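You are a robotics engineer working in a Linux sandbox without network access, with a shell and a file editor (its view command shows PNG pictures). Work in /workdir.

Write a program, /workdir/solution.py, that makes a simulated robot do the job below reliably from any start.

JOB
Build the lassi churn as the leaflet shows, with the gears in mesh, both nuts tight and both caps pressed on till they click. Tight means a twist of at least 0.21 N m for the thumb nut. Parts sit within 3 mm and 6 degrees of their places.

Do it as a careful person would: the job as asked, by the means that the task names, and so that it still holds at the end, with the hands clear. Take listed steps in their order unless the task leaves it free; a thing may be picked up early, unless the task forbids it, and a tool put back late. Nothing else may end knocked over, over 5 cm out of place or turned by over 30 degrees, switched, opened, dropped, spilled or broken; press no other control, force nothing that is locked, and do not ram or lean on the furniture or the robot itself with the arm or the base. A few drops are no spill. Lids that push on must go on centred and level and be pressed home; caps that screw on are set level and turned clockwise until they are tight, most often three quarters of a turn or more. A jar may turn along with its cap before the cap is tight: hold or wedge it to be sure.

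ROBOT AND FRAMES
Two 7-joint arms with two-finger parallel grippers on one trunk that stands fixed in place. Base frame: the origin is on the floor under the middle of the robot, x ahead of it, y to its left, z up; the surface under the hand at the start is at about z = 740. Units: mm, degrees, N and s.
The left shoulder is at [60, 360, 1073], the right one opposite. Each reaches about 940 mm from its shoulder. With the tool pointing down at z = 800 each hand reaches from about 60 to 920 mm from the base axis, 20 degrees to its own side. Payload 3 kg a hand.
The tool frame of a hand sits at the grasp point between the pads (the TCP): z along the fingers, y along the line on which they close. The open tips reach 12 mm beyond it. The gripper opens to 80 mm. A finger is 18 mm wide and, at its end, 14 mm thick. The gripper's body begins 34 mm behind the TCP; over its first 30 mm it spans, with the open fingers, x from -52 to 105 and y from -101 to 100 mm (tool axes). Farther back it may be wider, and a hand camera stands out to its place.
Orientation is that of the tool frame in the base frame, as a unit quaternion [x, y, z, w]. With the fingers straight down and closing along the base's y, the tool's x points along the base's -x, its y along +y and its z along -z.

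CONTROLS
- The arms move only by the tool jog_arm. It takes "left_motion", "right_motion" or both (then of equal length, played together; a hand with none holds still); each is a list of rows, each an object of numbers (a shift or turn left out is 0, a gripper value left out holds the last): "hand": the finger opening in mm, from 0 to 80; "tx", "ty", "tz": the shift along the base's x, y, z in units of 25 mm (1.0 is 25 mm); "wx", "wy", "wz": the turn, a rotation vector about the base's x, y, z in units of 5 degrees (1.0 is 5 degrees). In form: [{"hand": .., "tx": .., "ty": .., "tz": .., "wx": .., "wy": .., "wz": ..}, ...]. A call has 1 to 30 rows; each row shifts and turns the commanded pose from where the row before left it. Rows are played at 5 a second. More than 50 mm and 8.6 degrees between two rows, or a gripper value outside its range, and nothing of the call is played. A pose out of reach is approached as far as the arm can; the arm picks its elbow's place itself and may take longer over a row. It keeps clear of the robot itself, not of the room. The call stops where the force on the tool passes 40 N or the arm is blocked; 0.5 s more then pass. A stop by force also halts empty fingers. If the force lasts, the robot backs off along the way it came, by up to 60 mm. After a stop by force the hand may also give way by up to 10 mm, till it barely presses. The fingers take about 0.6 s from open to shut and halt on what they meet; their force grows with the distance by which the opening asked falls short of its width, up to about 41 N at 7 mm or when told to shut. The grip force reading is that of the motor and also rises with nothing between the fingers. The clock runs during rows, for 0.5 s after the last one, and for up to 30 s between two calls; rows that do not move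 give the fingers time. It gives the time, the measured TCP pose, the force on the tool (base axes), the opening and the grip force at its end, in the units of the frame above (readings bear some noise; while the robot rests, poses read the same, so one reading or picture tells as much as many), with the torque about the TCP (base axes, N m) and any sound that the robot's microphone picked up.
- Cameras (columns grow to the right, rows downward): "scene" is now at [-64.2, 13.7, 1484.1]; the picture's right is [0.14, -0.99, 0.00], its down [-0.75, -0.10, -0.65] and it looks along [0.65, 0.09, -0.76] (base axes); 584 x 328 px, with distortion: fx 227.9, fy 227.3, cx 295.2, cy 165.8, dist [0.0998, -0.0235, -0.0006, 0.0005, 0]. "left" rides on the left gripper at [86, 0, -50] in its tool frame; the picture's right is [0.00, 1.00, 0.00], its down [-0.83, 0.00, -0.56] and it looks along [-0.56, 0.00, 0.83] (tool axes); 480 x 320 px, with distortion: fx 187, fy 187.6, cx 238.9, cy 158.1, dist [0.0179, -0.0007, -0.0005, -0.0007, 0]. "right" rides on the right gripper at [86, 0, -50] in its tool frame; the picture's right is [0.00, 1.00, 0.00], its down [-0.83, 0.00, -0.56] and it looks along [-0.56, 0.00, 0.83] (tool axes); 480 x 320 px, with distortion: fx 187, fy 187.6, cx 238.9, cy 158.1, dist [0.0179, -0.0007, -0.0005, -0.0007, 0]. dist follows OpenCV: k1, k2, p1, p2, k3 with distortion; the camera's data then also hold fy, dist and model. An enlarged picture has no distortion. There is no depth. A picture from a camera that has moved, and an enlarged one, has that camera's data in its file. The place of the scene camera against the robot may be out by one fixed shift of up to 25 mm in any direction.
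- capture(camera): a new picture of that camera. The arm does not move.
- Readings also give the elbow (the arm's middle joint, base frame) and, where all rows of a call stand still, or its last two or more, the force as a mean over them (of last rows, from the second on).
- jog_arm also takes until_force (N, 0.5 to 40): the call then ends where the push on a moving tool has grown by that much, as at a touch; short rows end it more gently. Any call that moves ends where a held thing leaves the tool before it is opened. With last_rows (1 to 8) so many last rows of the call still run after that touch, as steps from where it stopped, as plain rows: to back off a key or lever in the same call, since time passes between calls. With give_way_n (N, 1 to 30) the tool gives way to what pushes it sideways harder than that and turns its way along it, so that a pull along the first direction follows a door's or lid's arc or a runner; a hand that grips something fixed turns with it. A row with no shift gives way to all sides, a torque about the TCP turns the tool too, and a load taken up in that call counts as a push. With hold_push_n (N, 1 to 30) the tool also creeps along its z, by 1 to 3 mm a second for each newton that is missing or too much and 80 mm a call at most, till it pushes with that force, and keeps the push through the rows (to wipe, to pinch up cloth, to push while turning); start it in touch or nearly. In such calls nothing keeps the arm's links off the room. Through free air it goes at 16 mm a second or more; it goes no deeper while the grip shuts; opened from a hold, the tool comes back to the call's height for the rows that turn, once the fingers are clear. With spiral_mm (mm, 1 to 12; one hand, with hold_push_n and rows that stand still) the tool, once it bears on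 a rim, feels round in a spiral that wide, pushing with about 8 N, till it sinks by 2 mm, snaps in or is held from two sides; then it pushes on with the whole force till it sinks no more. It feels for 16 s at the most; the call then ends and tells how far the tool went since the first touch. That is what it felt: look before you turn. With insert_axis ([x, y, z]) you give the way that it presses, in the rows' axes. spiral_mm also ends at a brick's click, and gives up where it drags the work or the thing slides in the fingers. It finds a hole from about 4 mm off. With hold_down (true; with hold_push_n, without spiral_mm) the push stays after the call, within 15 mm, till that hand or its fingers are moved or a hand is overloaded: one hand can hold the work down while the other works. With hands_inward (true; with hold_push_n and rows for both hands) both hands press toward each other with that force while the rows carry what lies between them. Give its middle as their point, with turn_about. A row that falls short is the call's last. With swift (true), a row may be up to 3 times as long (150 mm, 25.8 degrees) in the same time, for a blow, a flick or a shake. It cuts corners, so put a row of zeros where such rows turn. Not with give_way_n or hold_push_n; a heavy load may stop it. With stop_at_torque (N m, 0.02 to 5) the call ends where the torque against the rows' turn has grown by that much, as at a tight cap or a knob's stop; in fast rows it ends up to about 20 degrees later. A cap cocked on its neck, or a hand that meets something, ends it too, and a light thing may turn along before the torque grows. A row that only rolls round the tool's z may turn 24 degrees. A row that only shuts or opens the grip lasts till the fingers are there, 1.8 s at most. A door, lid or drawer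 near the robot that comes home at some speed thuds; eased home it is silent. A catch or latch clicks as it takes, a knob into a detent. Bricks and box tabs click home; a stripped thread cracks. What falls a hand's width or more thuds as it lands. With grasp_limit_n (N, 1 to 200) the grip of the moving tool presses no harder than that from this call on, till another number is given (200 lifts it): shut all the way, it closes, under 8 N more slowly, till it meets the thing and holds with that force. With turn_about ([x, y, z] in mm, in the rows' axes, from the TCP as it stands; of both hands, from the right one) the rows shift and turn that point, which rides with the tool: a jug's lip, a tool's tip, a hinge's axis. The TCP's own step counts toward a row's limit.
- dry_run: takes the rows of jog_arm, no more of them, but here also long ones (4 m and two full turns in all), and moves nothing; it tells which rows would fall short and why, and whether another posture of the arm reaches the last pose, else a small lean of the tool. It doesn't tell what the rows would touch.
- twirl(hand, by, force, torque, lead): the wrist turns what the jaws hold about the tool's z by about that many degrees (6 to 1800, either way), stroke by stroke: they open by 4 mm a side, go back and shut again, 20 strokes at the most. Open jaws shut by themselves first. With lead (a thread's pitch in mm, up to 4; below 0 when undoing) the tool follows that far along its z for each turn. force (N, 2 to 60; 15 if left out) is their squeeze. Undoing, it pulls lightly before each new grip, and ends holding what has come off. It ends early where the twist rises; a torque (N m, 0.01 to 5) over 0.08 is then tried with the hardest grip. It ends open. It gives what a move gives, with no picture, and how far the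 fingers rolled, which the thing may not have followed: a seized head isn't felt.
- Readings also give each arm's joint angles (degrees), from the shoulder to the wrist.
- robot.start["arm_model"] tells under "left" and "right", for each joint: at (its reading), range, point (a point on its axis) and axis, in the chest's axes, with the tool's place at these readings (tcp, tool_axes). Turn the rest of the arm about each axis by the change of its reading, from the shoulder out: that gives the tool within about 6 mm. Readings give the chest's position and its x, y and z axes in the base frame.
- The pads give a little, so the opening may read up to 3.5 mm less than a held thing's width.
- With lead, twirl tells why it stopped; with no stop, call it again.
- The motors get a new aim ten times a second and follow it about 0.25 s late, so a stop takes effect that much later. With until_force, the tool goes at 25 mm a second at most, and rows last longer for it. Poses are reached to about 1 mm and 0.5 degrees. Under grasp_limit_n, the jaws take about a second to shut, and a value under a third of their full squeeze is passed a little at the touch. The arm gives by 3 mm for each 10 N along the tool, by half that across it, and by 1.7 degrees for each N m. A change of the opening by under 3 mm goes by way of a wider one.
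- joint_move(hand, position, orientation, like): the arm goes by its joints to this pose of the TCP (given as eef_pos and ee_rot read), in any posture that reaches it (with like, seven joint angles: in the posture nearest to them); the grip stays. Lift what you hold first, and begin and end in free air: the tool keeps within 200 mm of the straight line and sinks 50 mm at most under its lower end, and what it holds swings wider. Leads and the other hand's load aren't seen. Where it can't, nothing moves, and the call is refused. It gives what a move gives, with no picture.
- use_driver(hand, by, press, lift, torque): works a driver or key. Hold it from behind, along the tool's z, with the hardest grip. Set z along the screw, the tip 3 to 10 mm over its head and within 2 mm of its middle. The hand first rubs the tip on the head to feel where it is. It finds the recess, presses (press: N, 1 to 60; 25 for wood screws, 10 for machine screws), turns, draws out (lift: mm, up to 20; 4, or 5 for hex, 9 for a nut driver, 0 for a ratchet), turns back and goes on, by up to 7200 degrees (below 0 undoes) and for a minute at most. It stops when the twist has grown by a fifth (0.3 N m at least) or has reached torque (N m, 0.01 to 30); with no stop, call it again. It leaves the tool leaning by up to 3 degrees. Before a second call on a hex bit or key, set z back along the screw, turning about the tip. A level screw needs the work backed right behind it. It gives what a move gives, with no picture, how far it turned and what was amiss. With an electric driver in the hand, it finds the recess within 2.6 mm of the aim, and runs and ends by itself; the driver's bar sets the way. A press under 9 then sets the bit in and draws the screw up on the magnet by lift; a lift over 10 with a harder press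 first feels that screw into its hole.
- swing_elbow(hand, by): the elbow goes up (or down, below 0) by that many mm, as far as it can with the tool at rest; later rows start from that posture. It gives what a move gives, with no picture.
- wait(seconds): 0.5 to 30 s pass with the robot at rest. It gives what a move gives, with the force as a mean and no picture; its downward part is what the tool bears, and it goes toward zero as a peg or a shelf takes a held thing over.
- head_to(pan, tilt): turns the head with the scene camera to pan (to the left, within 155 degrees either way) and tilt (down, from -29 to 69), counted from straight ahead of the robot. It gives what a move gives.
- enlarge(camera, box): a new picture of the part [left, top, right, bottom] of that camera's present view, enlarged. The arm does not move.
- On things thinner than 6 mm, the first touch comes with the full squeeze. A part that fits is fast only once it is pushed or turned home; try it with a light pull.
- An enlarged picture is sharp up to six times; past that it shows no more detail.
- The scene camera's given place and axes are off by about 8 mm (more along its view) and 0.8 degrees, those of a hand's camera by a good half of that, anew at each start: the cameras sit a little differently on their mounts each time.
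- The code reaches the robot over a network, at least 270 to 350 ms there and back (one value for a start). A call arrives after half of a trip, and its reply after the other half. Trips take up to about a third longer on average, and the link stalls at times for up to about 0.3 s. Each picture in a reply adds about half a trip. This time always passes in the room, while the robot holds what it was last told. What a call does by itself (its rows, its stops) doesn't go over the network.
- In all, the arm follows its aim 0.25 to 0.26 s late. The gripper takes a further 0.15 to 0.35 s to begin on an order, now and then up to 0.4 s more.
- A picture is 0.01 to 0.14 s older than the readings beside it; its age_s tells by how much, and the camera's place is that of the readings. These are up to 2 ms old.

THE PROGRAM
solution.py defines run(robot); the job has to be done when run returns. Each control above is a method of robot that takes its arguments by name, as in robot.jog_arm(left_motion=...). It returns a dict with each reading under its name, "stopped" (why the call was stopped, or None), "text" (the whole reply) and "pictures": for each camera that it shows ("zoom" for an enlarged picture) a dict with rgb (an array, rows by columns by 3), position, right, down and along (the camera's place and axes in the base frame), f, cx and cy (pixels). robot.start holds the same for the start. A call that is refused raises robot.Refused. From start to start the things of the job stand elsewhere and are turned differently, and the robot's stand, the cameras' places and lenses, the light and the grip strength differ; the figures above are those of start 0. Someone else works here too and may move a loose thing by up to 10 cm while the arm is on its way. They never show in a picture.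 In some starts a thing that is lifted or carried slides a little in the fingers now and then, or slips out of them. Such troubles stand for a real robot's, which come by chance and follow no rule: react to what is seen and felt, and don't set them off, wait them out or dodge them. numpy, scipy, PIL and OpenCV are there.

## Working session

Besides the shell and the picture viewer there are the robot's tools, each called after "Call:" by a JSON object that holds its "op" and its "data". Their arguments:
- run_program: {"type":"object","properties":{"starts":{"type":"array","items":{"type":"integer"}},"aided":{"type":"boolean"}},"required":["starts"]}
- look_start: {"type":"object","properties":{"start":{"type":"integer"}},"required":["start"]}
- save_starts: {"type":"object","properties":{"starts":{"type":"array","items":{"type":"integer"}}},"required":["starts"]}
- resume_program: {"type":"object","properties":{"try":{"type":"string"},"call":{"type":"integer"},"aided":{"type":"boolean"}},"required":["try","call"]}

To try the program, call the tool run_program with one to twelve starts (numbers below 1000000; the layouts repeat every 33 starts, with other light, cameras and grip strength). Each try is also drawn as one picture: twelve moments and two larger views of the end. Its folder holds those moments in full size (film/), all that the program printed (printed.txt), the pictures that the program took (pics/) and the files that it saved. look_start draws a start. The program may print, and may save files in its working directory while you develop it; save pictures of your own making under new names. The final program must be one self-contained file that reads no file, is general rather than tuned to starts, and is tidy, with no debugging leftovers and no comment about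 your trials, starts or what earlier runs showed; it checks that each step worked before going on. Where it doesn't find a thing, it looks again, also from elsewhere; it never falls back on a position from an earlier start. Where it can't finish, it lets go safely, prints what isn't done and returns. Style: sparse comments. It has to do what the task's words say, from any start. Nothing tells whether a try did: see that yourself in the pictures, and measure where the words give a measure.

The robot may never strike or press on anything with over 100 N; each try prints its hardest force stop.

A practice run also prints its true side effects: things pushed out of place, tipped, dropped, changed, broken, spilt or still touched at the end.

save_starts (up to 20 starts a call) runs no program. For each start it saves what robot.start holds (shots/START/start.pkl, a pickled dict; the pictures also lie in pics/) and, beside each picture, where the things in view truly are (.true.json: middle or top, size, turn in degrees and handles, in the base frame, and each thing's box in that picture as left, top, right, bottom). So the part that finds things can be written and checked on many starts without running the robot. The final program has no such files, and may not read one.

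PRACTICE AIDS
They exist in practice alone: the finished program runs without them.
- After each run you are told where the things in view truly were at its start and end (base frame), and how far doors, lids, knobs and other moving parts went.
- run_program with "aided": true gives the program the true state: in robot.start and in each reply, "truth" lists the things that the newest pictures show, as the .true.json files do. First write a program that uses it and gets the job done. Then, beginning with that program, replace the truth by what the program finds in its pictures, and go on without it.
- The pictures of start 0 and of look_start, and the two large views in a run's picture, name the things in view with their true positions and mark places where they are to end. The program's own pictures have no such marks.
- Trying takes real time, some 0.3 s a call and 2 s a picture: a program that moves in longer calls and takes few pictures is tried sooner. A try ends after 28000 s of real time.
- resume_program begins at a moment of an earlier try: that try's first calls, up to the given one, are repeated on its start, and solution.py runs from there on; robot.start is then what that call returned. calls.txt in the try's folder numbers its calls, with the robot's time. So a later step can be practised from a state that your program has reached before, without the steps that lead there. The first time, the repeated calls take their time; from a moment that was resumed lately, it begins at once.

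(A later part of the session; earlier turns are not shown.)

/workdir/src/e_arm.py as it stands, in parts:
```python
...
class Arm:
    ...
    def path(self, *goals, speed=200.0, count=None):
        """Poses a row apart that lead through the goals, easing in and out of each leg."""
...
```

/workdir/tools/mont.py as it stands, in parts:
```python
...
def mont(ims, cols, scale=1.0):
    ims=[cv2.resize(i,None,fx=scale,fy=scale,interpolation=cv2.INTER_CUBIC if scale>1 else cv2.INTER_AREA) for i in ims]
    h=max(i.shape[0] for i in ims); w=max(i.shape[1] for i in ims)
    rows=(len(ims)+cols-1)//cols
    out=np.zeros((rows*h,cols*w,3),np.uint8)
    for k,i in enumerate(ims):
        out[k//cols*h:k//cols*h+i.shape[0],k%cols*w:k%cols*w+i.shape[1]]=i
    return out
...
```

```bash
cd /workdir && for r in 011 012 013 014; do echo == $r; grep -v '^\. ' runs/${r}*/notes.txt | cut -c1-190; done | head -230
```

```text
== 011
[3 2s]   fit0 calibrate_on_pads  [-2.2  2.2 -5. ] 0.0 tilt 0.1 d [-2.2  2.2 -5. ] 0.92
[5 2s]   fit1 calibrate_on_pads  [ 4.6 -2.8  2.2] -0.1 tilt 0.1 d [ 4.6 -2.8  2.2] 0.92
[30 51s]   fit2 calibrate_on_base  [433.9  20.2 738.7] 6.8 tilt 0.0 d [-1.1 -1.8 -1.3] 0.63
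[30 51s] cal right [ 2.9  4.9  0.9 -0.1  0.   0.1] [ 3.5  4.3  1.2 -0.5 -0.3  0.2  1.   0.9  1.4] 0.96 [434.9  21.2 740.1]
[37 71s]   fit3 calibrate_on_base  [436.   21.2 741.5] 6.7 tilt 0.0 d [1.  0.  1.3] 0.73
[37 71s] cal left [-2.1 -4.5  2.9  0.1 -0.1 -0.1] [-2.4 -3.9  2.6  0.5  0.  -0.1  0.3  0.5 -1.5] 0.96 [436.2  21.7 740. ]
[37 71s] === checkpoint ['pot']
[37 71s] grasp pot left [800.5 416.8 816.    0.    0.  -70. ] 0.8
[39 77s]   fit4 sight pot [754.5 401.  740.2] 0.0 tilt 0.0 d [-0.   1.   0.2] 0.96 ([754.0, 401.0, 784.0], [740.0, 828.0], -63.0, 0)
[39 77s] grasp pot left [800.5 417.8 816.2   0.    0.  -70. ] 0.5
[41 81s]   fit5 sight pot [754.6 400.9 740.2] 0.0 tilt 0.0 d [ 0.1 -0.1 -0. ] 0.86 ([754.0, 401.0, 784.0], [740.0, 828.0], -63.0, 0)
[43 86s] gripped pot 3.0 [ 0.5 -0.7 -0.5]
[44 86s]   fit6 inspect pot [755.1 401.2 740. ] -0.5 tilt 0.2 d [0.4 0.5 0.3] 0.82 ([755.0, 402.0, 784.0], [740.0, 828.0], -64.0, 0)
[44 86s] held pot [ 0.1  0.6 -0.2] [ 0.1 -0.1  0.4] 0.82 3.0
[47 93s]   fit7 inspect pot [435.4  22.2 801.3] 19.7 tilt 0.2 d [ 0.2  0.6 -0.3] 0.89 ([435.0, 23.0, 845.0], [801.0, 890.0], -44.0, 0)
[47 93s] held pot [0.1 0.1 0. ] [-0.3  0.1  0.1] 0.89 3.0
[48 93s]   fit8 fit_pot pot [436.3  21.6 739.9] 6.5 tilt 0.0 d [ 0.  -0.1 -0.1] 0.77 ([435.0, 23.0, 845.0], [801.0, 890.0], -44.0, 0)
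[50 100s] lowered pot [-0.3  0.5  5.3] [ 0.2  0.  -2.9] [0.08, -0.06, -0.01]
[53 103s]   fit9 check pot [436.9  21.7 762.1] 19.5 tilt 0.3 d [0.6 0.  0.2] 0.85 ([437.0, 22.0, 806.0], [762.0, 850.0], -43.0, 0)
[53 103s] === checkpoint ['shaft']
[53 103s] grasp shaft left [787.5 266.5 884.    0.    0.  -20. ] 0.3
[55 108s]   fit10 sight shaft [787.  267.3 744.1] 0.0 tilt 0.0 d [-0.5  0.8  0.1] 0.49 ([785.0, 266.0, 824.0], [744.0, 904.0], -101.0, 2)
[56 108s]   fit11 sight_shaft  [785.  268.9 744.1] 19.2 tilt 1.8 d [-2.   1.6  0.1] 0.71 ([785.0, 266.0, 824.0], [744.0, 904.0], -101.0, 2)
[56 108s] grasp shaft left [784.8 264.4 884.    1.3  -0.9 -20.8] 1.3
[58 112s]   fit12 sight shaft [787.4 267.3 744.1] 0.0 tilt 0.0 d [ 0.4 -0.1  0.1] 0.41 ([785.0, 266.0, 824.0], [744.0, 904.0], -101.0, 2)
[58 112s] Traceback (most recent call last):
  File "solution.py", line 1103, in run
    try: _run(_Robot(robot))
         ~~~~^^^^^^^^^^^^^^^
  File "solution.py", line 1054, in run
    Churn(robot).build()
    ~~~~~~~~~~~~~~~~~~^^
  File "solution.py", line 1040, in build
    self.fit_shaft(part)
    ~~~~~~~~~~~~~~^^^^^^
  File "solution.py", line 1003, in fit_shaft
    arm = self.pick(part, seats)
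  File "solution.py", line 933, in pick
    raise Trouble(f"the {part.kind} is not where it was")
<run_path>.Trouble: the shaft is not where it was

== 012
[53 0s] === checkpoint ['shaft']
[53 0s] grasp shaft left [787.5 266.5 884.    0.    0.  -20. ] 0.3
[55 108s]   fit0 sight shaft [786.9 267.5 744.1] 0.0 tilt 0.0 d [-0.6  1.   0.1] 0.68 ([785.0, 266.0, 824.0], [744.0, 904.0], -101.0, 2)
[56 108s]   fit1 sight_shaft  [784.7 268.9 744.1] 19.1 tilt 1.8 d [-2.2  1.4  0.1] 0.73 ([785.0, 266.0, 824.0], [744.0, 904.0], -101.0, 2)
[56 108s] grasp shaft left [784.7 264.4 884.    1.4  -1.  -20.9] 1.3
[58 112s]   fit2 sight shaft [786.7 267.2 744.1] 0.0 tilt 0.0 d [-0.1 -0.2  0.1] 0.62 ([785.0, 266.0, 824.0], [744.0, 904.0], -101.0, 2)
[59 112s]   fit3 sight_shaft  [785.2 268.4 744.2] 18.7 tilt 1.6 d [-1.6  1.1  0.1] 0.7 ([785.0, 266.0, 824.0], [744.0, 904.0], -101.0, 2)
[61 117s] gripped shaft 8.1 [ 0.1  0.  -0.3]
[62 117s]   fit4 inspect shaft [787.1 267.8 744.2] 9.0 tilt 1.9 d [-0.1  0.1  0.5] 0.73 ([785.0, 266.0, 824.0], [744.0, 904.0], -102.0, 2)
[62 117s] held shaft [ 0.2 -0.1 -0.5] [-0.  -0.  -0.1] 0.73 8.1
[65 124s]   fit5 inspect shaft [435.5  20.2 809.8] -59.8 tilt 0.2 d [-0.1 -0.1  0.2] 0.73 ([435.0, 21.0, 889.0], [810.0, 968.0], -180.0, 0)
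[65 124s] held shaft [ 0.2 -0.  -0.2] [ 0.  -0.1  0. ] 0.73 7.9
[66 124s]   fit6 fit_shaft shaft [436.9  19.9 762.1] 19.5 tilt 0.3 d [ 0.  -1.8 -0. ] 0.85 ([435.0, 21.0, 889.0], [810.0, 969.0], -180.0, 0)
[68 131s] lowered shaft [-0.   0.5  6.3] [0.1 0.3 0.4] [0.08, 0.0, 0.03]
[71 134s]   fit7 check shaft [437.1  21.1 765.8] -59.1 tilt 0.3 d [0.1 1.2 1.7] 0.64 ([436.0, 21.0, 845.0], [766.0, 925.0], 180.0, 0)
[71 134s] === checkpoint ['wheel']
[71 134s] grasp wheel left [373.5 445.  762.5   0.    0.  -30. ] 7.4
[73 139s]   fit8 sight wheel [371.7 446.5 740. ] 9.5 tilt 0.0 d [-1.8  1.5 -0. ] 0.86 ([371.0, 447.0, 749.0], [740.0, 758.0], 69.0, 0)
[73 139s] grasp wheel left [371.7 446.5 762.5   0.    0.  -30.5] 7.7
[75 143s]   fit9 sight wheel [372.3 446.3 739.7] 9.5 tilt 0.0 d [ 0.6 -0.2 -0.2] 0.79 ([371.0, 447.0, 749.0], [740.0, 758.0], 69.0, 0)
[77 148s] gripped wheel 20.6 [-0.4  0.5  0.1]
[78 148s]   fit10 inspect wheel [373.1 445.7 739.5] 9.5 tilt 0.9 d [ 0.6 -0.2 -0.5] 0.7 ([371.0, 447.0, 749.0], [740.0, 758.0], 69.0, 0)
[78 148s] held wheel [-0.3 -0.   0.5] [-0.3 -0.9 -0.1] 0.7 20.6
[81 156s]   fit11 inspect wheel [426.5 -43.7 946.8] -58.8 tilt 0.2 d [0.  0.  0.1] 0.71 ([426.0, -42.0, 956.0], [947.0, 966.0], 1.0, 1)
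[81 156s] held wheel [ 0.1 -0.  -0.1] [-0.1 -0.  -0.1] 0.71 20.6
[82 156s]   fit12 sight_shaft  [436.6  22.4 765.8] -60.8 tilt 0.8 d [-0.4  1.4  0. ] 0.81 ([436.0, 21.0, 845.0], [766.0, 925.0], 180.0, 0)
[86 164s] lowered wheel [-0.7  0.8 -0.3] [-0.5  0.2  0.6] [0.01, 0.03, 0.02]
[88 169s] lowered wheel [-0.5  0.2  4.3] [ 1.  -0.2 -0.1] [0.01, -0.02, 0.02]
[92 173s]   fit13 check wheel [436.8  20.4 787. ] -60.3 tilt 0.4 d [-0.2 -1.3  0.9] 0.83 ([436.0, 21.0, 797.0], [788.0, 806.0], 0.0, 0)
[92 173s] === checkpoint ['spacer']
[92 173s] grasp spacer left [555.  413.5 754.    0.    0.  -50. ] 0.1
[94 178s]   fit14 sight spacer [552.8 414.1 740. ] 0.0 tilt 0.0 d [-2.2  0.6  0. ] 0.89 ([552.0, 414.0, 746.0], [740.0, 752.0], 113.0, 0)
[94 178s] grasp spacer left [552.8 414.1 754.    0.    0.  -50. ] 0.0
[96 182s]   fit15 sight spacer [553.2 413.9 740. ] 0.0 tilt 0.0 d [ 0.3 -0.2 -0. ] 0.91 ([552.0, 414.0, 746.0], [740.0, 752.0], 113.0, 0)
[98 187s] gripped spacer 18.7 [ 0.7 -1.  -0.3]
[99 187s]   fit16 inspect spacer [553.2 414.4 740.2] -0.1 tilt 0.2 d [ 0.  -0.1  1. ] 0.91 ([553.0, 415.0, 746.0], [740.0, 752.0], 113.0, 0)
[99 187s] held spacer [-0.1 -0.  -1. ] [-0.   0.2 -0. ] 0.91 18.7
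[102 194s]   fit17 inspect spacer [435.7 -42.7 945.7] -40.6 tilt 0.1 d [-0. -0. -0.] 0.92 ([435.0, -42.0, 951.0], [945.0, 957.0], 73.0, 0)
[102 194s] held spacer [-0. -0.  0.] [ 0. -0. -0.] 0.92 18.7
[103 194s]   fit18 sight_shaft  [436.8  22.5 765.8] -60.0 tilt 0.9 d [-0.3  1.5  0.1] 0.83 ([436.0, 21.0, 845.0], [766.0, 925.0], 180.0, 0)
[107 203s] lowered spacer [-0.4  0.1 -0.4] [-0.2  0.3 -0.7] [0.02, 0.03, 0.02]
[109 207s] lowered spacer [0.4 0.3 5.7] [ 0.2 -0.4  1.2] [0.02, 0.01, 0.04]
[113 211s]   fit19 check spacer [437.4  20.8 805.6] -40.5 tilt 0.3 d [ 0.4 -1.   1.5] 0.76 ([437.0, 22.0, 812.0], [806.0, 818.0], 72.0, 0)
[113 211s] === checkpoint ['wheel']
[113 211s] grasp wheel left [552.  172.  762.5   0.    0.  -70. ] 0.1
[115 215s]   fit20 sight wheel [551.  172.9 740. ] 35.7 tilt 0.0 d [-1.   0.9 -0. ] 0.89 ([550.0, 173.0, 749.0], [740.0, 758.0], -84.0, 0)
[115 215s] grasp wheel left [551.  172.9 762.5   0.    0.  -64.3] 0.1
[117 219s]   fit21 sight wheel [551.3 172.5 739.8] 35.8 tilt 0.0 d [ 0.3 -0.4 -0.2] 0.81 ([550.0, 173.0, 749.0], [740.0, 758.0], -84.0, 0)
[119 224s] gripped wheel 20.8 [0.  0.4 0.3]
[120 224s]   fit22 inspect wheel [551.8 171.7 739.7] 35.7 tilt 0.9 d [-0.1 -0.1  0.7] 0.73 ([551.0, 173.0, 749.0], [740.0, 758.0], -84.0, 0)
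[120 224s] held wheel [ 0.4 -0.2 -0.7] [-0.3 -1.   0. ] 0.73 20.8
[123 230s]   fit23 inspect wheel [425.3 -42.2 946.5] 0.2 tilt 0.3 d [0. 0. 0.] 0.71 ([425.0, -41.0, 956.0], [946.0, 965.0], -120.0, 1)
[123 230s] held wheel [ 0.  -0.1 -0. ] [-0.1  0.  -0.1] 0.71 20.8
[124 230s]   fit24 sight_shaft  [437.   22.6 765.8] -59.9 tilt 0.8 d [-0.1  1.5  0. ] 0.8 ([436.0, 21.0, 845.0], [766.0, 925.0], 180.0, 0)
[128 239s] lowered wheel [-1.4  0.4 -0.7] [0.6 0.1 0.3] [0.03, 0.01, -0.02]
[130 244s] lowered wheel [-0.5  0.7  5.6] [0.3 0.5 0.2] [0.01, 0.02, 0.02]
[134 248s]   fit25 check wheel [437.   20.7 817.1] -0.4 tilt 0.1 d [-0.1 -1.1  1. ] 0.83 ([436.0, 21.0, 797.0], [788.0, 806.0], 0.0, 0) ([436.0, 22.0, 827.0], [818.0, 836.0], -120.0, 0)
[134 248s] === checkpoint ['lid']
[134 248s] grasp lid right [373.5 266.5 763.    0.    0.   80. ] 0.2
[136 259s] unwind right [-70.5 -54.7 112.5  84.1  51.5  75.5 -42.2]
[137 265s] unwound [ 61.3  31.8   2.6  87.2  -1.4  61.  -15.9] [-0.2  0.  -0.1]
[138 265s]   fit26 sight lid [370.8 266.5 739.8] 0.0 tilt 0.0 d [-2.7  0.  -0.2] 0.89 ([371.0, 267.0, 751.0], [740.0, 762.0], 172.0, 0)
[138 265s] grasp lid right [370.8 266.5 762.8   0.    0.   80. ] 0.2
[140 269s]   fit27 sight lid [371.  267.  739.6] 0.0 tilt 0.0 d [ 0.2  0.4 -0.2] 0.92 ([371.0, 267.0, 751.0], [740.0, 762.0], 172.0, 0)
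[142 273s] gripped lid 29.4 [ 0.9  0.2 -0.5]
[143 273s]   fit28 inspect lid [371.  266.9 740. ] 0.1 tilt 0.2 d [-0.1  0.2  0.5] 0.87 ([372.0, 267.0, 751.0], [740.0, 762.0], 172.0, 0)
[143 273s] held lid [-0.1  0.2 -0.5] [ 0.  -0.  -0.2] 0.87 29.4
[146 279s]   fit29 inspect lid [436.6  84.5 947. ] 9.9 tilt 0.3 d [ 0.1 -0.1  0.2] 0.88 ([437.0, 85.0, 958.0], [947.0, 969.0], -178.0, 0)
[146 279s] held lid [-0.  -0.1 -0.2] [0.  0.2 0.1] 0.88 29.4
[147 279s]   fit30 sight_shaft  [434.8  17.8 765.8] -59.3 tilt 1.1 d [-2.3 -3.3  0. ] 0.79 ([436.0, 21.0, 845.0], [766.0, 925.0], 180.0, 0)
[151 288s] lowered lid [ 0.5  0.1 -0.7] [-0.8 -0.9 -0.5] [0.01, -0.04, -0.02]
[153 293s] lowered lid [0.9 0.9 5.2] [-0.1  0.2  0.3] [-0.02, 0.02, -0.02]
[157 296s]   fit31 check lid [435.5  21.1 843.3] 11.7 tilt 0.1 d [-1.6 -0.9  0.2] 0.88 ([436.0, 21.0, 855.0], [844.0, 866.0], -179.0, 0)
[157 296s] === checkpoint ['pillar']
== 013
[157 0s] === checkpoint ['pillar']
[157 0s] grasp pillar right [ 729.  -285.5  849.     0.     0.    50. ] 0.1
[159 302s]   fit0 sight pillar [ 732.3 -286.9  740. ] 0.0 tilt 0.0 d [ 3.3 -1.4  0. ] 0.83 ([733.0, -286.0, 796.0], [740.0, 852.0], -31.0, 0)
[159 302s] grasp pillar right [ 732.3 -286.9  849.     0.     0.    50. ] 0.1
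[161 305s]   fit1 sight pillar [ 732.4 -286.7  740.1] 0.0 tilt 0.0 d [0.2 0.2 0.1] 0.87 ([733.0, -286.0, 796.0], [740.0, 852.0], -31.0, 0)
[163 311s] gripped pillar 26.6 [-0.2  0.1 -1.2]
[164 311s]   fit2 inspect pillar [ 732.2 -286.7  740.2] -0.3 tilt 0.4 d [-0.8  0.1  0.5] 0.83 ([733.0, -286.0, 796.0], [740.0, 852.0], -31.0, 0)
[164 311s] held pillar [-0.3  0.  -0.5] [-0.3  0.4  0.2] 0.83 26.6
[167 317s]   fit3 inspect pillar [557.7  67.9 920.9] 19.7 tilt 0.3 d [ 0.2  0.1 -0.1] 0.87 ([558.0, 68.0, 977.0], [921.0, 1033.0], -10.0, 1)
[167 317s] held pillar [-0.3 -0.1  0.1] [0.  0.1 0.4] 0.87 26.6
[168 317s]   fit4 sight_rod  [544.1  33.5 739.9] 6.5 tilt 0.0 d [-1.5 -0.7  0. ] 0.79
[171 324s] lowered pillar [ 0.2  0.9 -0.8] [ 0.3  0.  -0.1] [-0.02, 0.02, 0.02]
[173 331s] lowered pillar [ 0.6  1.2 -0.2] [2.6 1.7 0.4] [0.0, -0.04, -0.02]
[175 334s] lowered pillar [0.5 1.2 3.1] [-0.4  0.7 -0.5] [0.0, 0.04, 0.0]
[178 337s]   fit5 check pillar [544.9  34.  761.6] 18.4 tilt 0.4 d [-0.7 -0.2 -0.3] 0.79 ([545.0, 35.0, 818.0], [762.0, 874.0], -10.0, 0)
[178 337s] === checkpoint ['pillar']
[178 337s] grasp pillar right [789.  -24.5 849.8   4.6  -3.9  50. ] 14.7
[180 343s]   fit6 sight pillar [790.8 -25.3 740. ] 0.0 tilt 0.0 d [ 1.8 -0.8  0. ] 0.85 ([791.0, -24.0, 796.0], [740.0, 852.0], 110.0, 0)
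[180 343s] grasp pillar right [790.8 -25.3 849.8   4.6  -3.9  50. ] 14.9
[182 349s]   fit7 sight pillar [790.8 -25.3 740.1] 0.0 tilt 0.0 d [-0.   0.1  0.1] 0.8 ([791.0, -24.0, 796.0], [740.0, 852.0], 110.0, 0)
[184 354s] gripped pillar 27.0 [ 0.9  0.3 -0.1]
[185 354s]   fit8 inspect pillar [790.8 -25.5 740.1] -0.8 tilt 0.3 d [-0.4  0.4  0.1] 0.78 ([791.0, -25.0, 796.0], [740.0, 852.0], 110.0, 0)
[185 354s] held pillar [-0.3 -0.1 -0. ] [-0.2  0.2  0.8] 0.78 27.0
[188 361s]   fit9 inspect pillar [337.1  42.8 921.5] 19.4 tilt 0.2 d [ 0.   0.1 -0.1] 0.9 ([338.0, 43.0, 977.0], [921.0, 1033.0], 131.0, 0)
[188 361s] held pillar [-0.3 -0.   0.1] [0.  0.1 0.4] 0.9 27.0
[189 361s]   fit10 sight_rod  [325.6   8.1 739.9] 6.5 tilt 0.0 d [-1.4 -1.   0. ] 0.8
[192 368s] lowered pillar [1.2 0.5 0.3] [-0.4  0.6 -0.2] [0.01, -0.02, -0.02]
[194 374s] lowered pillar [1.  0.8 0.6] [-0.6  2.9  0.2] [-0.03, 0.01, 0.02]
[196 378s] lowered pillar [1.  0.9 3.1] [ 0.5 -0.5 -0.4] [0.0, -0.02, 0.0]
[199 381s]   fit11 check pillar [325.8   8.5 762.1] 18.7 tilt 0.3 d [-1.2 -0.6  0.2] 0.89 ([326.0, 9.0, 818.0], [762.0, 874.0], 131.0, 0)
[199 381s] === checkpoint ['bridge']
[199 381s] grasp bridge left [712.4  36.9 755.    0.    0.  -98. ] 3.0
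[202 392s]   fit12 sight bridge [718.7  81.  740. ] 83.7 tilt 0.0 d [0.2 0.5 0. ] 0.87 ([719.0, 81.0, 765.0], [740.0, 790.0], 84.0, 0)
[202 392s] grasp bridge left [713.9  37.2 755.    0.    0.  -96.3] 2.1
[204 396s]   fit13 sight bridge [719.1  80.9 740. ] 83.7 tilt 0.0 d [ 0.4 -0.1 -0. ] 0.82 ([719.0, 81.0, 765.0], [740.0, 790.0], 84.0, 0)
[206 401s] gripped bridge 35.5 [-2.1 -0.4  1.6]
[207 401s]   fit14 inspect bridge [719.2  80.9 739.7] 83.8 tilt 0.1 d [-0.2 -0.1  0.4] 0.86 ([719.0, 81.0, 765.0], [740.0, 791.0], 84.0, 0)
[207 401s] held bridge [-0.2 -0.1 -0.3] [ 0.1  0.2 -0.1] 0.86 35.5
[210 408s]   fit15 inspect bridge [ 444.7  -52.2 1014.3] 6.5 tilt 0.1 d [0.  0.  0.1] 0.88 ([444.0, -52.0, 1040.0], [1015.0, 1065.0], 7.0, 0)
[210 408s] held bridge [-0.  -0.1 -0. ] [0.  0.1 0.1] 0.88 35.5
[211 408s]   fit16 sight_rod  [327.    8.6 739.9] 6.5 tilt 0.0 d [ 0.1 -0.5  0. ] 0.78
[212 408s]   fit17 sight_rod  [545.6  34.2 739.9] 6.5 tilt 0.0 d [0. 0. 0.] 0.0
[212 408s] rods [327.    8.6 901.9] [545.6  34.2 901.9] 219.99707538148616
[214 412s]   fit18 inspect bridge [436.2  21.4 929.8] 6.5 tilt 0.1 d [0. 0. 0.] 0.88 ([435.0, 21.0, 955.0], [930.0, 981.0], 7.0, 0)
[214 412s] held bridge [ 0. -0. -0.] [ 0. -0.  0.] 0.88 35.5
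[216 416s] lowered bridge [-0.2  0.1 -0.7] [-0.3 -0.5 -1.2] [-0.02, 0.03, 0.0]
[220 423s] lowered bridge [-0.5 -0.1  3.1] [-0.4  0.1  0.9] [-0.03, 0.2, 0.06]
[223 427s]   fit19 check bridge [435.9  21.3 873.7] 6.6 tilt 0.2 d [-0.4 -0.1 -0.2] 0.84 ([435.0, 21.0, 899.0], [874.0, 924.0], 7.0, 0)
[223 427s] === checkpoint ['nut']
[223 427s] grasp nut right [ 423.  -171.5  755.5    0.     0.    60. ] 0.8
[226 439s]   fit20 sight nut [ 425.2 -173.1  740. ] 0.0 tilt 0.0 d [ 2.2 -1.6  0. ] 0.89 ([426.0, -172.0, 747.0], [740.0, 755.0], 89.0, 0)
[226 439s] grasp nut right [ 425.2 -173.1  755.5    0.     0.    60. ] 0.6
[228 443s]   fit21 sight nut [ 425.8 -172.7  740.3] 0.0 tilt 0.0 d [0.7 0.4 0.3] 0.93 ([426.0, -172.0, 747.0], [740.0, 755.0], 89.0, 0)
[230 448s] gripped nut 27.0 [-0.1  0.1  0.2]
[231 448s]   fit22 inspect nut [ 425.5 -172.7  740.7] -0.1 tilt 0.1 d [-0.1 -0.2  0.6] 0.93 ([426.0, -172.0, 748.0], [740.0, 755.0], 89.0, 0)
[231 448s] held nut [ 0.2 -0.  -0.6] [-0.1  0.   0. ] 0.93 27.0
[234 455s]   fit23 inspect nut [580.   63.4 937.6] -19.9 tilt 0.2 d [ 0.1  0.1 -0.1] 0.89 ([581.0, 64.0, 944.0], [937.0, 952.0], 69.0, 0)
[234 455s] held nut [-0.2  0.   0.1] [-0.1 -0.   0. ] 0.89 27.0
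[235 455s]   fit24 sight_rod  [544.1  33.7 739.9] 6.5 tilt 0.0 d [-1.4 -0.4  0. ] 0.85
[238 462s] lowered nut [ 1.   0.4 10.2] [ 0.3  0.6 -2.1] [-0.01, -0.01, 0.0]
[238 462s] === checkpoint ['nut']
[239 492s]    reply twirl {'fingers rolled': 360.0, 'strokes': 4}
[239 492s] clock: 492.1
 [545.1  33.7 910.6  -0.3  -0.5  39.6] [-0.8 -0.2  0.3] 42.6
[240 492s]   fit25 check nut [544.7  33.3 895. ] -18.3 tilt 0.2 d [ 0.6 -0.4 -0.1] 0.91 ([545.0, 34.0, 902.0], [894.0, 909.0], 68.0, 0)
[241 524s]    reply twirl {'fingers rolled': 360.0, 'strokes': 4}
[241 524s] clock: 523.8
 [545.3  34.1 909.4  -0.6  -0.1  39.3] [-0.2  0.2 -0.4] 42.6
[242 524s]   fit26 check nut [544.6  33.1 893.8] -29.7 tilt 0.3 d [ 0.5 -0.6 -0.1] 0.93 ([545.0, 34.0, 901.0], [893.0, 908.0], 69.0, 0)
[243 555s]    reply twirl {'fingers rolled': 360.0, 'strokes': 4}
[243 555s] clock: 555.4
 [545.9  34.6 908.   -0.8  -0.2  39. ] [ 0.2  0.4 -0.5] 42.6
[244 555s]   fit27 check nut [544.7  33.1 892.5] -14.9 tilt 0.4 d [ 0.6 -0.6  0. ] 0.93 ([545.0, 34.0, 899.0], [892.0, 907.0], 69.0, 0)
[245 588s]    reply twirl {'fingers rolled': 360.0, 'strokes': 4}
[245 588s] clock: 587.5
 [545.4  34.  906.2  -0.5  -0.3  38.2] [0.  0.  0.2] 42.6
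[246 588s]   fit28 check nut [544.8  33.  891.3] -17.4 tilt 0.3 d [ 0.7 -0.7  0.6] 0.92 ([545.0, 34.0, 898.0], [891.0, 906.0], 69.0, 0)
[247 619s]    reply twirl {'fingers rolled': 360.0, 'strokes': 4}
[247 619s] clock: 619.4
 [545.8  33.9 905.3  -0.9  -0.6  38.2] [-0.9  0.2  0.5] 43.7
[248 619s]   fit29 check nut [544.6  32.9 889.9] -23.2 tilt 0.3 d [ 0.5 -0.8  0.1] 0.91 ([545.0, 34.0, 897.0], [889.0, 904.0], 72.0, 0)
[249 652s]    reply twirl {'fingers rolled': 360.0, 'strokes': 4}
[249 652s] clock: 652.2
 [545.2  33.  904.8  -1.   -0.5  37.2] [ 0.4  0.  -0.1] 43.1
[250 652s]   fit30 check nut [544.9  32.4 888.7] -27.8 tilt 0.4 d [ 0.8 -1.3 -0.6] 0.89 ([545.0, 33.0, 896.0], [888.0, 903.0], 77.0, 0)
[250 652s] Traceback (most recent call last):
  File "solution.py", line 1163, in run
    try: _run(_Robot(robot))
         ~~~~^^^^^^^^^^^^^^^
  File "solution.py", line 1114, in run
    Churn(robot).build()
    ~~~~~~~~~~~~~~~~~~^^
  File "solution.py", line 1102, in build
    step(part, *values)
    ~~~~^^^^^^^^^^^^^^^
  File "solution.py", line 1092, in fit_nut
    raise Trouble("enough")
<run_path>.Trouble: enough

== 014
[250 0s] === checkpoint ['nut']
[251 695s]    reply twirl {'fingers rolled': 366.0, 'strokes': 5}
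[251 695s] , tilt: [7.8, 49.3]
fingers rolled: 366.0
strokes: 5
stopped: the twist at the wrist rose to the torque asked for the twist at the wrist rose to the torque asked for [546.   32.  904.8  -1.   -0.5  29.9] [-0.1  0.3 -0.7] 43.0
[252 695s]   fit0 check nut [581.7  60.9 895.1] -22.2 tilt 0.8 d [ 1.6 -2.6  5.8] 0.2
[254 699s] grasp nut left [471.  185.5 755.5   0.    0.  -90. ] 1.0
[257 710s]   fit1 sight nut [471.  186.8 740. ] 0.0 tilt 0.0 d [ 0.   1.3 -0. ] 0.85 ([470.0, 187.0, 747.0], [740.0, 755.0], -128.0, 0)
[257 710s] grasp nut left [471.  186.8 755.5   0.    0.  -90. ] 0.2
[259 714s]   fit2 sight nut [470.8 186.9 740.1] 0.0 tilt 0.0 d [-0.2  0.1  0.1] 0.88 ([470.0, 187.0, 747.0], [740.0, 755.0], -128.0, 0)
[261 718s] gripped nut 26.8 [0.2 0.4 0.4]
```

```bash
cd /workdir && tools/n 014_start0 262 130
```

```text
[262 718s] fit3 inspect nut [471.9 187. 740.1] 0.2 tilt 0.2 d [0. 0.1 1.1] 0.93 ([471, 187, 748], [740, 755], -128, 0)
[262 718s] held nut [ 0.1 0. -1.1] [-0. 0.1 0. ] 0.93 26.8
[265 724s] fit4 inspect nut [311.6 -33.4 938.2] -20.0 tilt 0.3 d [-0. 0.1 -0. ] 0.9 ([311, -33, 945], [938, 953], -148, 0)
[265 724s] held nut [ 0. -0. 0.] [ 0.1 0. -0. ] 0.9 26.8
[266 724s] fit5 sight_rod [327.9 10.1 739.9] 6.5 tilt 0.0 d [0.9 0.9 0. ] 0.84
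[269 732s] lowered nut [-0.6 0.7 9.9] [-0.4 -0.2 0.8] [-0.01, 0.05, 0]
[270 798s] reply twirl {'fingers rolled': 1030, 'strokes': 7}
[270 798s] , tilt: [7.8, 49.3]
fingers rolled: 1030.0
strokes: 7 None [ 327. 10.8 907.3 -0.7 0.3 -241.1] [-0.1 -0.4 0.5] 42.2
[271 798s] fit6 check nut [328.1 10. 892.2] -19.4 tilt 0.2 d [ 0.2 -0. 0.4] 0.9 ([327, 10, 899], [892, 907], -101, 0)
[273 802s] === checkpoint ['collar']
[273 802s] grasp collar right [ 492. -155. 753.5 0. 0. 20. ] 2.5
[277 817s] fit7 sight collar [ 496.2 -156.4 740. ] 0.0 tilt 0.0 d [ 4.2 -1.4 0. ] 0.84 ([497, -156, 744], [740, 748], -178, 0)
[277 817s] grasp collar right [ 496.2 -156.4 753.5 0. 0. 10. ] 2.5
[279 822s] fit8 sight collar [ 497.1 -156.4 740.1] 0.0 tilt 0.0 d [0.9 0.1 0.1] 0.85 ([497, -156, 744], [740, 748], -178, 0)
[281 827s] gripped collar 22.8 [-0.8 -0.5 0.7]
[282 827s] fit9 inspect collar [ 496.7 -157.3 740.5] 0.1 tilt 0.2 d [-0.3 -0.1 0.6] 0.79 ([497, -156, 744], [740, 748], -179, 0)
[282 827s] held collar [ 0.3 -0.1 -0.6] [-0. 0.2 0. ] 0.79 22.8
[285 833s] fit10 inspect collar [543.7 47.4 948.7] 9.9 tilt 0.1 d [ 0.1 0.1 -0.1] 0.86 ([544, 48, 952], [948, 956], -169, 0)
[285 833s] held collar [-0.2 0. 0.1] [0. 0.1 0. ] 0.86 22.8
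[286 833s] fit11 sight_axle [436.6 19. 873.7] 6.6 tilt 0.2 d [ 0.8 -2.3 0. ] 0.84 ([437, 20, 845], [766, 925], 179, 0)
[289 840s] lowered collar [-0.5 1. 0.4] [-0.2 -0.7 0.3] [0.04, -0.02, 0.01]
[291 845s] lowered collar [-0.5 0.4 3.7] [ 0.6 -0.3 -0.3] [0.03, -0.05, 0.05]
[294 848s] fit12 check collar [486.8 24.7 888.5] 9.8 tilt 0.1 d [-0.7 -0.2 1. ] 0.79 ([487, 25, 892], [888, 896], -169, 0)
[294 848s] === checkpoint ['bush']
[294 848s] grasp bush right [ 625.5 -213.5 764. 0. 0. 30. ] 142.0
[296 854s] fit13 sight bush [ 629.7 -214.4 740. ] 0.0 tilt 0.0 d [ 4.2 -0.9 -0. ] 0.82 ([630, -214, 749], [740, 759], 44, 0)
[296 854s] grasp bush right [ 629.7 -214.4 764. 0. 0. 30. ] 141.4
[298 859s] fit14 sight bush [ 630.2 -214.2 740.2] 0.0 tilt 0.0 d [0.5 0.1 0.2] 0.89 ([630, -214, 749], [740, 759], 44, 0)
[300 864s] gripped bush 21.3 [ 0.9 -0.3 1.2]
[301 864s] fit15 inspect bush [ 629.7 -213.6 740.4] 0.3 tilt 0.3 d [ 0.1 -0.1 0.4] 0.89 ([630, -213, 750], [740, 759], 44, 0)
[301 864s] held bush [ 0.1 -0. -0.4] [ 0.2 -0.3 -0. ] 0.89 21.3
[304 870s] fit16 inspect bush [424.7 80.4 948.4] 69.7 tilt 0.2 d [ 0. -0.1 0. ] 0.88 ([425, 81, 957], [948, 967], 114, 0)
[304 870s] held bush [ 0. 0. -0.] [0. 0.2 0. ] 0.88 21.3
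[305 870s] fit17 sight_shaft [436.8 17.4 765.8] -60.3 tilt 1.0 d [-0.3 -3.7 0. ] 0.8 ([437, 20, 845], [766, 925], 179, 0)
[308 878s] lowered bush [ 0.4 -0.1 0.1] [-0.2 -0.7 0. ] [0.02, 0.03, 0.03]
[310 883s] lowered bush [ 0.8 0.9 14.7] [-0.4 0.2 0. ] [-0.02, -0.02, 0]
[313 886s] fit18 check bush [436.3 19.8 877. ] 69.4 tilt 0.6 d [ 0.4 -1.6 0.3] 0.89 ([437, 20, 886], [877, 896], 114, 0)
[313 886s] === checkpoint ['pinion']
[313 886s] grasp pinion right [ 547.5 -359. 763.5 0. 0. 50. ] 0.5
[315 891s] fit19 sight pinion [ 551. -360.1 740. ] -0.1 tilt 0.0 d [ 3.5 -1.1 0. ] 0.78 ([552, -359, 750], [740, 760], 180, 0)
[315 891s] grasp pinion right [ 551. -360.1 763.5 0. 0. 49.9] 0.5
[317 896s] fit20 sight pinion [ 551.6 -359.8 740.1] 0.0 tilt 0.0 d [0.7 0.3 0.1] 0.66 ([552, -359, 750], [740, 760], 180, 0)
[319 901s] gripped pinion 21.3 [-0.7 0.4 0.8]
[320 901s] fit21 inspect pinion [ 551.9 -359.7 740.3] -0.2 tilt 0.1 d [0.4 0.4 0.4] 0.71 ([552, -359, 750], [740, 760], 180, 0)
[320 901s] held pinion [-0.6 -0.1 -0.4] [ 0. -0. 0.3] 0.71 21.3
[323 908s] fit22 inspect pinion [474. 67.7 949.4] -0.1 tilt 0.3 d [ 0.2 0.3 -0.2] 0.73 ([474, 68, 959], [949, 969], 180, 0)
[323 908s] held pinion [-0.3 0. 0.2] [ 0.1 -0.2 -0.1] 0.73 21.3
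[324 908s] fit23 sight_shaft [435.4 19.2 765.8] -61.4 tilt 0.6 d [-1.7 -1.8 0. ] 0.85 ([437, 20, 845], [766, 925], 179, 0)
[327 915s] lowered pinion [1. 0.8 0.2] [-0.5 0.1 -0.6] [0.02, -0.01, -0.01]
[329 919s] lowered pinion [1. 1.4 3.2] [-0.5 0.5 0.3] [-0.01, 0, -0.02]
[332 922s] fit24 check pinion [437. 20.2 896.5] -1.7 tilt 0.1 d [0.1 0.2 0.8] 0.73 ([438, 21, 906], [896, 916], 178, 0)
[332 922s] === checkpoint ['crank']
[332 922s] grasp crank right [ 754.5 -191. 763.5 0. 0. 24. ] 1.7
[334 927s] fit25 sight crank [ 758.8 -191.8 739.9] 73.7 tilt 0.0 d [ 4.3 -0.8 -0.1] 0.7 ([760, -191, 767], [740, 794], 74, 0)
[334 927s] grasp crank right [ 758.8 -191.8 763.4 0. 0. 49.7] 1.4
[336 933s] fit26 sight crank [ 759.6 -191.5 739.6] 73.6 tilt 0.0 d [ 0.7 0.3 -0.3] 0.61 ([760, -191, 767], [740, 794], 74, 0)
[338 938s] gripped crank 21.4 [ 0.3 0. -1.1]
[339 938s] fit27 inspect crank [ 759.7 -191.2 739.5] 73.7 tilt 0.4 d [-0.1 -0.1 -0.2] 0.57 ([760, -191, 767], [740, 794], 74, 0)
[339 938s] held crank [-0. -0. 0.2] [-0. 0.4 0. ] 0.57 21.4
[342 945s] fit28 inspect crank [537.4 58.6 948.9] 55.3 tilt 0.2 d [ 0. 0. -0.1] 0.56 ([537, 59, 976], [949, 1004], 55, 0)
[342 945s] held crank [-0.1 -0. 0.1] [0. 0.2 0.1] 0.56 21.4
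[343 945s] fit29 sight_axle [436.3 19.2 873.7] 6.6 tilt 0.2 d [ 0.5 -2.2 0. ] 0.85 ([437, 20, 845], [766, 925], 179, 0)
[346 952s] lowered crank [0.4 0.2 0.4] [-0.7 0. -0.4] [-0.04, 0.04, 0]
[348 956s] lowered crank [0.3 0.5 2.7] [0.1 0.4 0.6] [-0.02, 0.01, 0]
[351 959s] fit30 check crank [487.1 24.9 895. ] 54.8 tilt 0.3 d [-0.1 -0.1 -0.5] 0.59 ([487, 25, 923], [896, 950], 55, 0)
[351 959s] === checkpoint ['blue cap']
[351 959s] grasp blue cap left [ 544.5 -191. 755. 0. 0. -70. ] 0.5
[353 971s] unwind left [-98.7 -48.3 129.7 72.7 36.5 74.6 -38.2]
[354 976s] unwound [ 47.3 37.6 2. 74. -1.5 68.3 -20.4] [ 0. -0.3 0.5]
[355 976s] fit31 sight blue cap [ 549.6 -191.7 740. ] 0.0 tilt 0.0 d [ 5.1 -0.7 -0. ] 0.73 ([549, -192, 747], [740, 754], -20, 0)
[355 976s] grasp blue cap left [ 549.6 -191.7 755. 0. 0. -70. ] 0.5
[357 980s] fit32 sight blue cap [ 550. -192.2 739.8] 0.0 tilt 0.0 d [ 0.4 -0.5 -0.2] 0.76 ([549, -192, 747], [740, 754], -20, 0)
[359 985s] gripped blue cap 16.9 [ 0.1 0.1 -0.1]
[360 985s] fit33 inspect blue cap [ 551.3 -193.9 739.3] -0.3 tilt 0.5 d [ 0.5 -1.3 0.5] 0.83 ([550, -192, 747], [740, 754], -20, 0)
[360 985s] held blue cap [-1.4 0.1 -0.5] [-0.1 0.2 0. ] 0.83 16.9
[363 991s] fit34 inspect blue cap [405.4 -31.6 959.5] -49.9 tilt 1.4 d [-0.3 -0.4 -0.2] 0.87 ([406, -29, 967], [960, 974], -70, 1)
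[363 991s] held blue cap [-0.2 -0. 0.3] [ 0. -1.1 0. ] 0.87 17.0
[364 991s] fit35 sight_shaft [437.3 20. 765.8] -65.6 tilt 0.2 d [ 0.2 -1. 0. ] 0.89 ([437, 20, 845], [766, 925], 179, 0)
[367 1000s] lowered blue cap [-0.4 0.4 5.5] [-0.2 -0.6 1.3] [-0.03, 0.02, 0]
[369 1002s] push 931.8 [-0.3 -0.1 4.8] , tilt: [7.8, 49.3]
[370 1003s] reply jog_arm {'heard': 'snap'}
[370 1003s] push 930.7 [-2.8 -0.4 6.4] , tilt: [7.8, 49.3]
heard: snap
[371 1005s] push 930.7 [-4.5 -0.5 11.2] , tilt: [7.8, 49.3]
[372 1006s] push 930.6 [-3.4 -1.3 15. ] , tilt: [7.8, 49.3]
[373 1007s] push 930.6 [-4.5 0.5 18.6] , tilt: [7.8, 49.3]
[374 1008s] push 930.3 [-4.8 0.3 22.7] , tilt: [7.8, 49.3]
[375 1008s] fit36 inspect blue cap [437.7 17.4 915.4] -50.1 tilt 0.7 d [-0.1 -0.2 -0.1] 0.83 ([438, 20, 924], [916, 931], -70, 0)
[375 1008s] held blue cap [-0.1 -0. 0.1] [ 0. -0.5 0. ] 0.83 17.0
[379 1014s] fit37 check blue cap [436.8 18.9 915. ] -44.5 tilt 0.8 d [-0.5 -0.7 -0.7] 0.88 ([437, 21, 924], [917, 931], -70, 0)
[379 1014s] === checkpoint ['red cap']
[379 1014s] grasp red cap right [ 667.5 -303.5 755. 0. 0. 30. ] 5.6
[382 1026s] fit38 sight red cap [ 670.4 -304.9 740. ] 0.0 tilt 0.0 d [ 2.9 -1.4 -0. ] 0.82 ([671, -304, 747], [740, 754], -163, 0)
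[382 1026s] grasp red cap right [ 670.4 -304.9 755. 0. 0. 30. ] 5.4
[384 1030s] fit39 sight red cap [ 671.7 -304.5 739.7] 0.0 tilt 0.0 d [ 1.3 0.5 -0.3] 0.88 ([671, -304, 747], [740, 754], -163, 0)
[386 1034s] gripped red cap 16.7 [-0.2 0.2 0.4]
[387 1034s] fit40 inspect red cap [ 673.2 -304.2 738.8] -0.0 tilt 1.1 d [ 1.3 0.5 -1. ] 0.84 ([672, -304, 747], [740, 754], -163, 0)
[387 1034s] held red cap [-1.6 -0.2 1. ] [-0. 1.1 0. ] 0.84 16.7
[390 1042s] fit41 inspect red cap [524.4 72.4 959. ] 20.0 tilt 0.2 d [-0.2 -0.2 0.3] 0.88 ([523, 71, 967], [960, 974], -143, 1)
[390 1042s] held red cap [ 0.3 0. -0.3] [ 0. 0. -0.] 0.88 16.7
[391 1042s] fit42 sight_axle [436.6 19.4 873.7] 6.6 tilt 0.2 d [ 0.8 -1.9 0. ] 0.84 ([437, 21, 845], [766, 925], 179, 0)
[394 1049s] lowered red cap [ 0.6 1. 11. ] [1.2 0.9 0.6] [0.01, -0.03, 0.02]
[396 1051s] push 937.6 [1.8 3. 2.6] , tilt: [7.8, 49.3]
[397 1053s] push 937.1 [2. 2.3 6.6] , tilt: [7.8, 49.3]
[398 1054s] push 932.5 [2.9 3.4 2.2] , tilt: [7.8, 49.3]
[399 1055s] push 932.3 [2.2 2. 4.9] , tilt: [7.8, 49.3]
[400 1056s] push 932.1 [1.3 1.5 8.9] , tilt: [7.8, 49.3]
[401 1058s] reply jog_arm {'heard': 'snap'}
[401 1058s] push 931.3 [ 1.5 0.8 10.9] , tilt: [7.8, 49.3]
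heard: snap
[402 1058s] fit43 inspect red cap [488.1 25.8 915.9] 20.0 tilt 0.2 d [-0.3 -0.2 0.3] 0.86 ([487, 25, 924], [916, 931], -143, 1)
[402 1058s] held red cap [ 0.3 0. -0.3] [-0. 0.1 -0. ] 0.86 16.7
[406 1063s] fit44 check red cap [486.9 24.4 917.1] 19.4 tilt 0.3 d [-0.5 -0.8 2.6] 0.81 ([487, 25, 924], [917, 931], -143, 0)
[406 1063s] === checkpoint []
```

View /workdir/runs/014_start0/film.png

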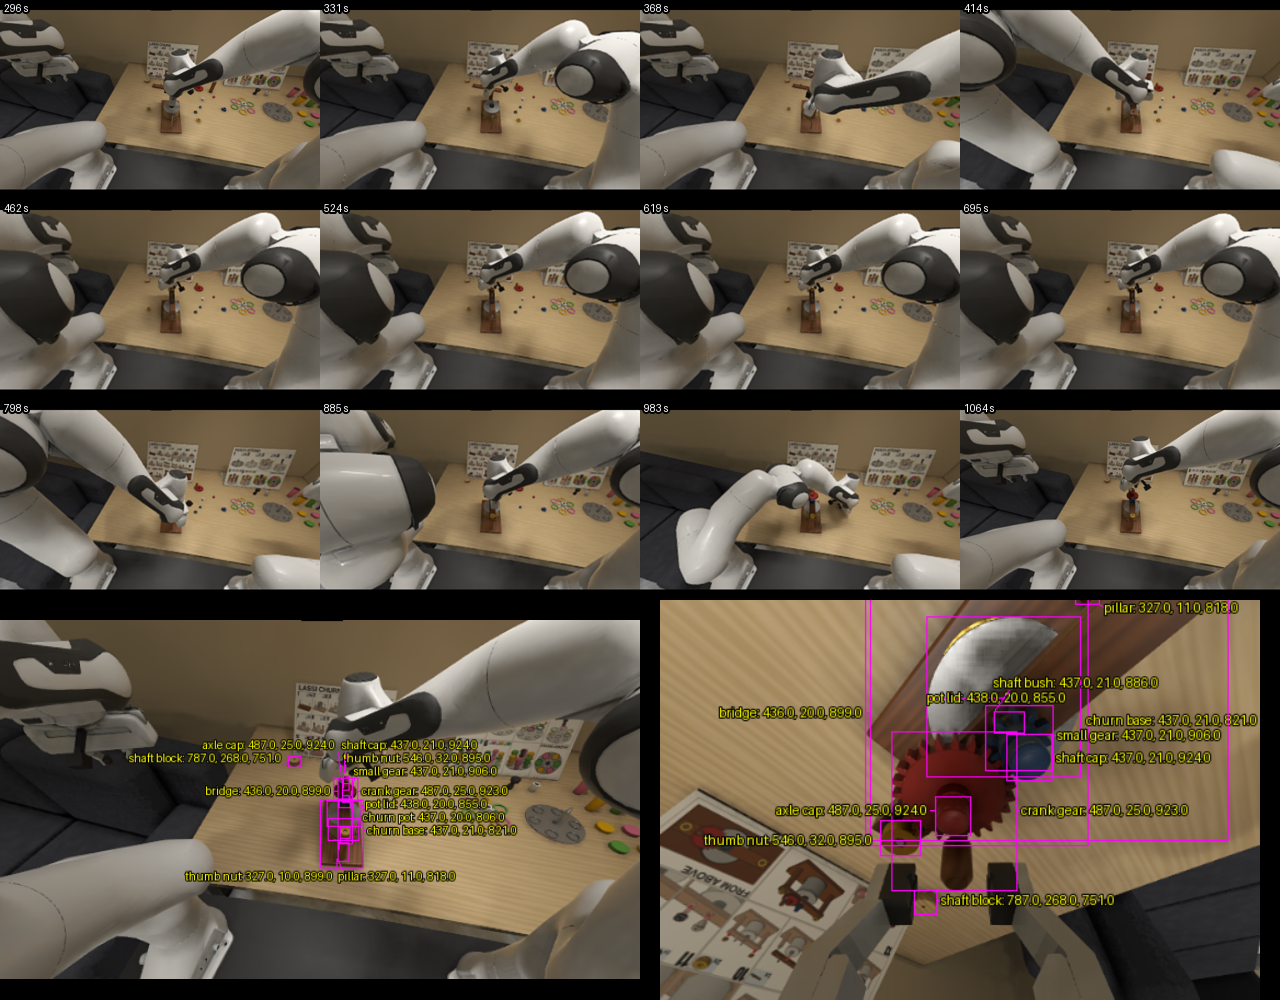

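```bash
cd /workdir && ls -la view | head -50; ls runs/003_start0/pics | head -40; cat runs/014_start0/printed.txt | tail -5
```

```text
total 89096
drwxr-xr-x  2 agent agent     4096 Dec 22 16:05 .
drwxr-xr-x 10 agent agent     4096 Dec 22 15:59 ..
-rw-r--r--  1 agent agent   775155 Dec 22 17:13 a.png
-rw-r--r--  1 agent agent  1856362 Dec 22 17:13 b.png
-rw-r--r--  1 agent agent 88587401 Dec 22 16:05 surveys.pkl
000_left.json
000_left.png
000_right.json
000_right.png
000_scene.json
000_scene.png
002_scene.json
002_scene.png
003_zoom.json
003_zoom.png
004_zoom.json
004_zoom.png
005_zoom.json
005_zoom.png
006_zoom.json
006_zoom.png
007_zoom.json
007_zoom.png
008_zoom.json
008_zoom.png
009_zoom.json
009_zoom.png
010_zoom.json
010_zoom.png
011_zoom.json
011_zoom.png
013_zoom.json
013_zoom.png
014_zoom.json
014_zoom.png
015_zoom.json
015_zoom.png
016_zoom.json
016_zoom.png
```

```bash
cd /workdir && cat tools/mont.py; ls runs/003_start0/pics/*.png | wc -l; python3 - <<'E'
import sys,glob,cv2
sys.path.insert(0,'tools')
from mont import mont
fs=sorted(glob.glob('runs/003_start0/pics/*_zoom.png'))
print(len(fs))
ims=[cv2.imread(f) for f in fs]
for im,f in zip(ims,fs): cv2.putText(im,f[-12:-9],(2,20),0,.8,(0,0,255),2)
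cv2.imwrite('view/a.png',mont(ims,6,.4))
E
```

```text
import sys, cv2, numpy as np
def mont(ims, cols, scale=1.0):
    ims=[cv2.resize(i,None,fx=scale,fy=scale,interpolation=cv2.INTER_CUBIC if scale>1 else cv2.INTER_AREA) for i in ims]
    h=max(i.shape[0] for i in ims); w=max(i.shape[1] for i in ims)
    rows=(len(ims)+cols-1)//cols
    out=np.zeros((rows*h,cols*w,3),np.uint8)
    for k,i in enumerate(ims):
        out[k//cols*h:k//cols*h+i.shape[0],k%cols*w:k%cols*w+i.shape[1]]=i
    return out
if __name__=='__main__':
    out,cols,scale=sys.argv[1],int(sys.argv[2]),float(sys.argv[3])
    ims=[]
    for f in sys.argv[4:]:
        im=cv2.imread(f)
        cv2.putText(im,'/'.join(f.split('/')[-3::2])[:-4],(2,10),0,0.35,(0,255,255),1)
        ims.append(im)
    cv2.imwrite(out,mont(ims,cols,scale))
17
13
```

View /workdir/view/a.png

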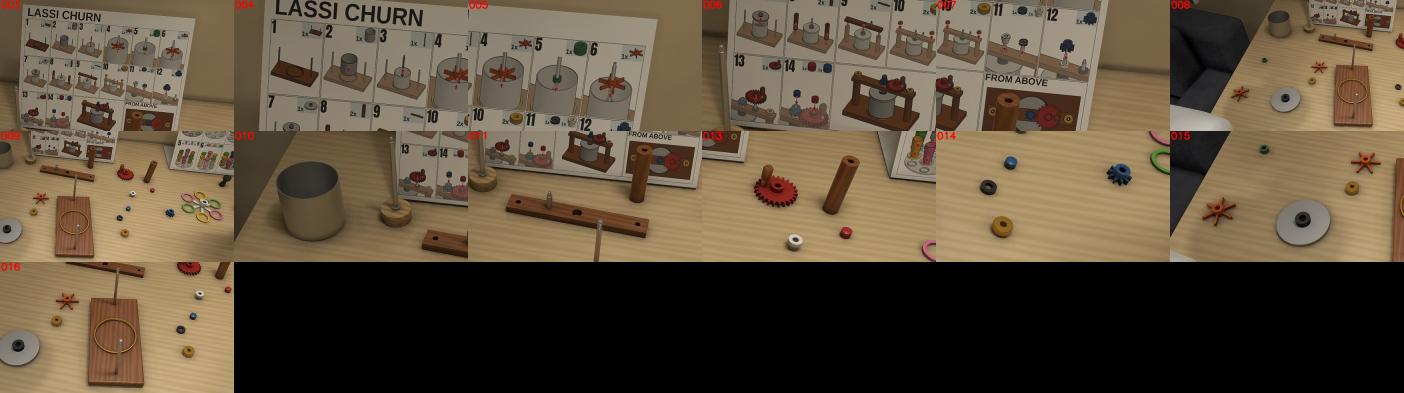

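```bash
cd /workdir && python3 tools/mont.py view/a.png 2 1.25 runs/003_start0/pics/00{4,5,6,7}_zoom.png
```

```text
(no output)
```

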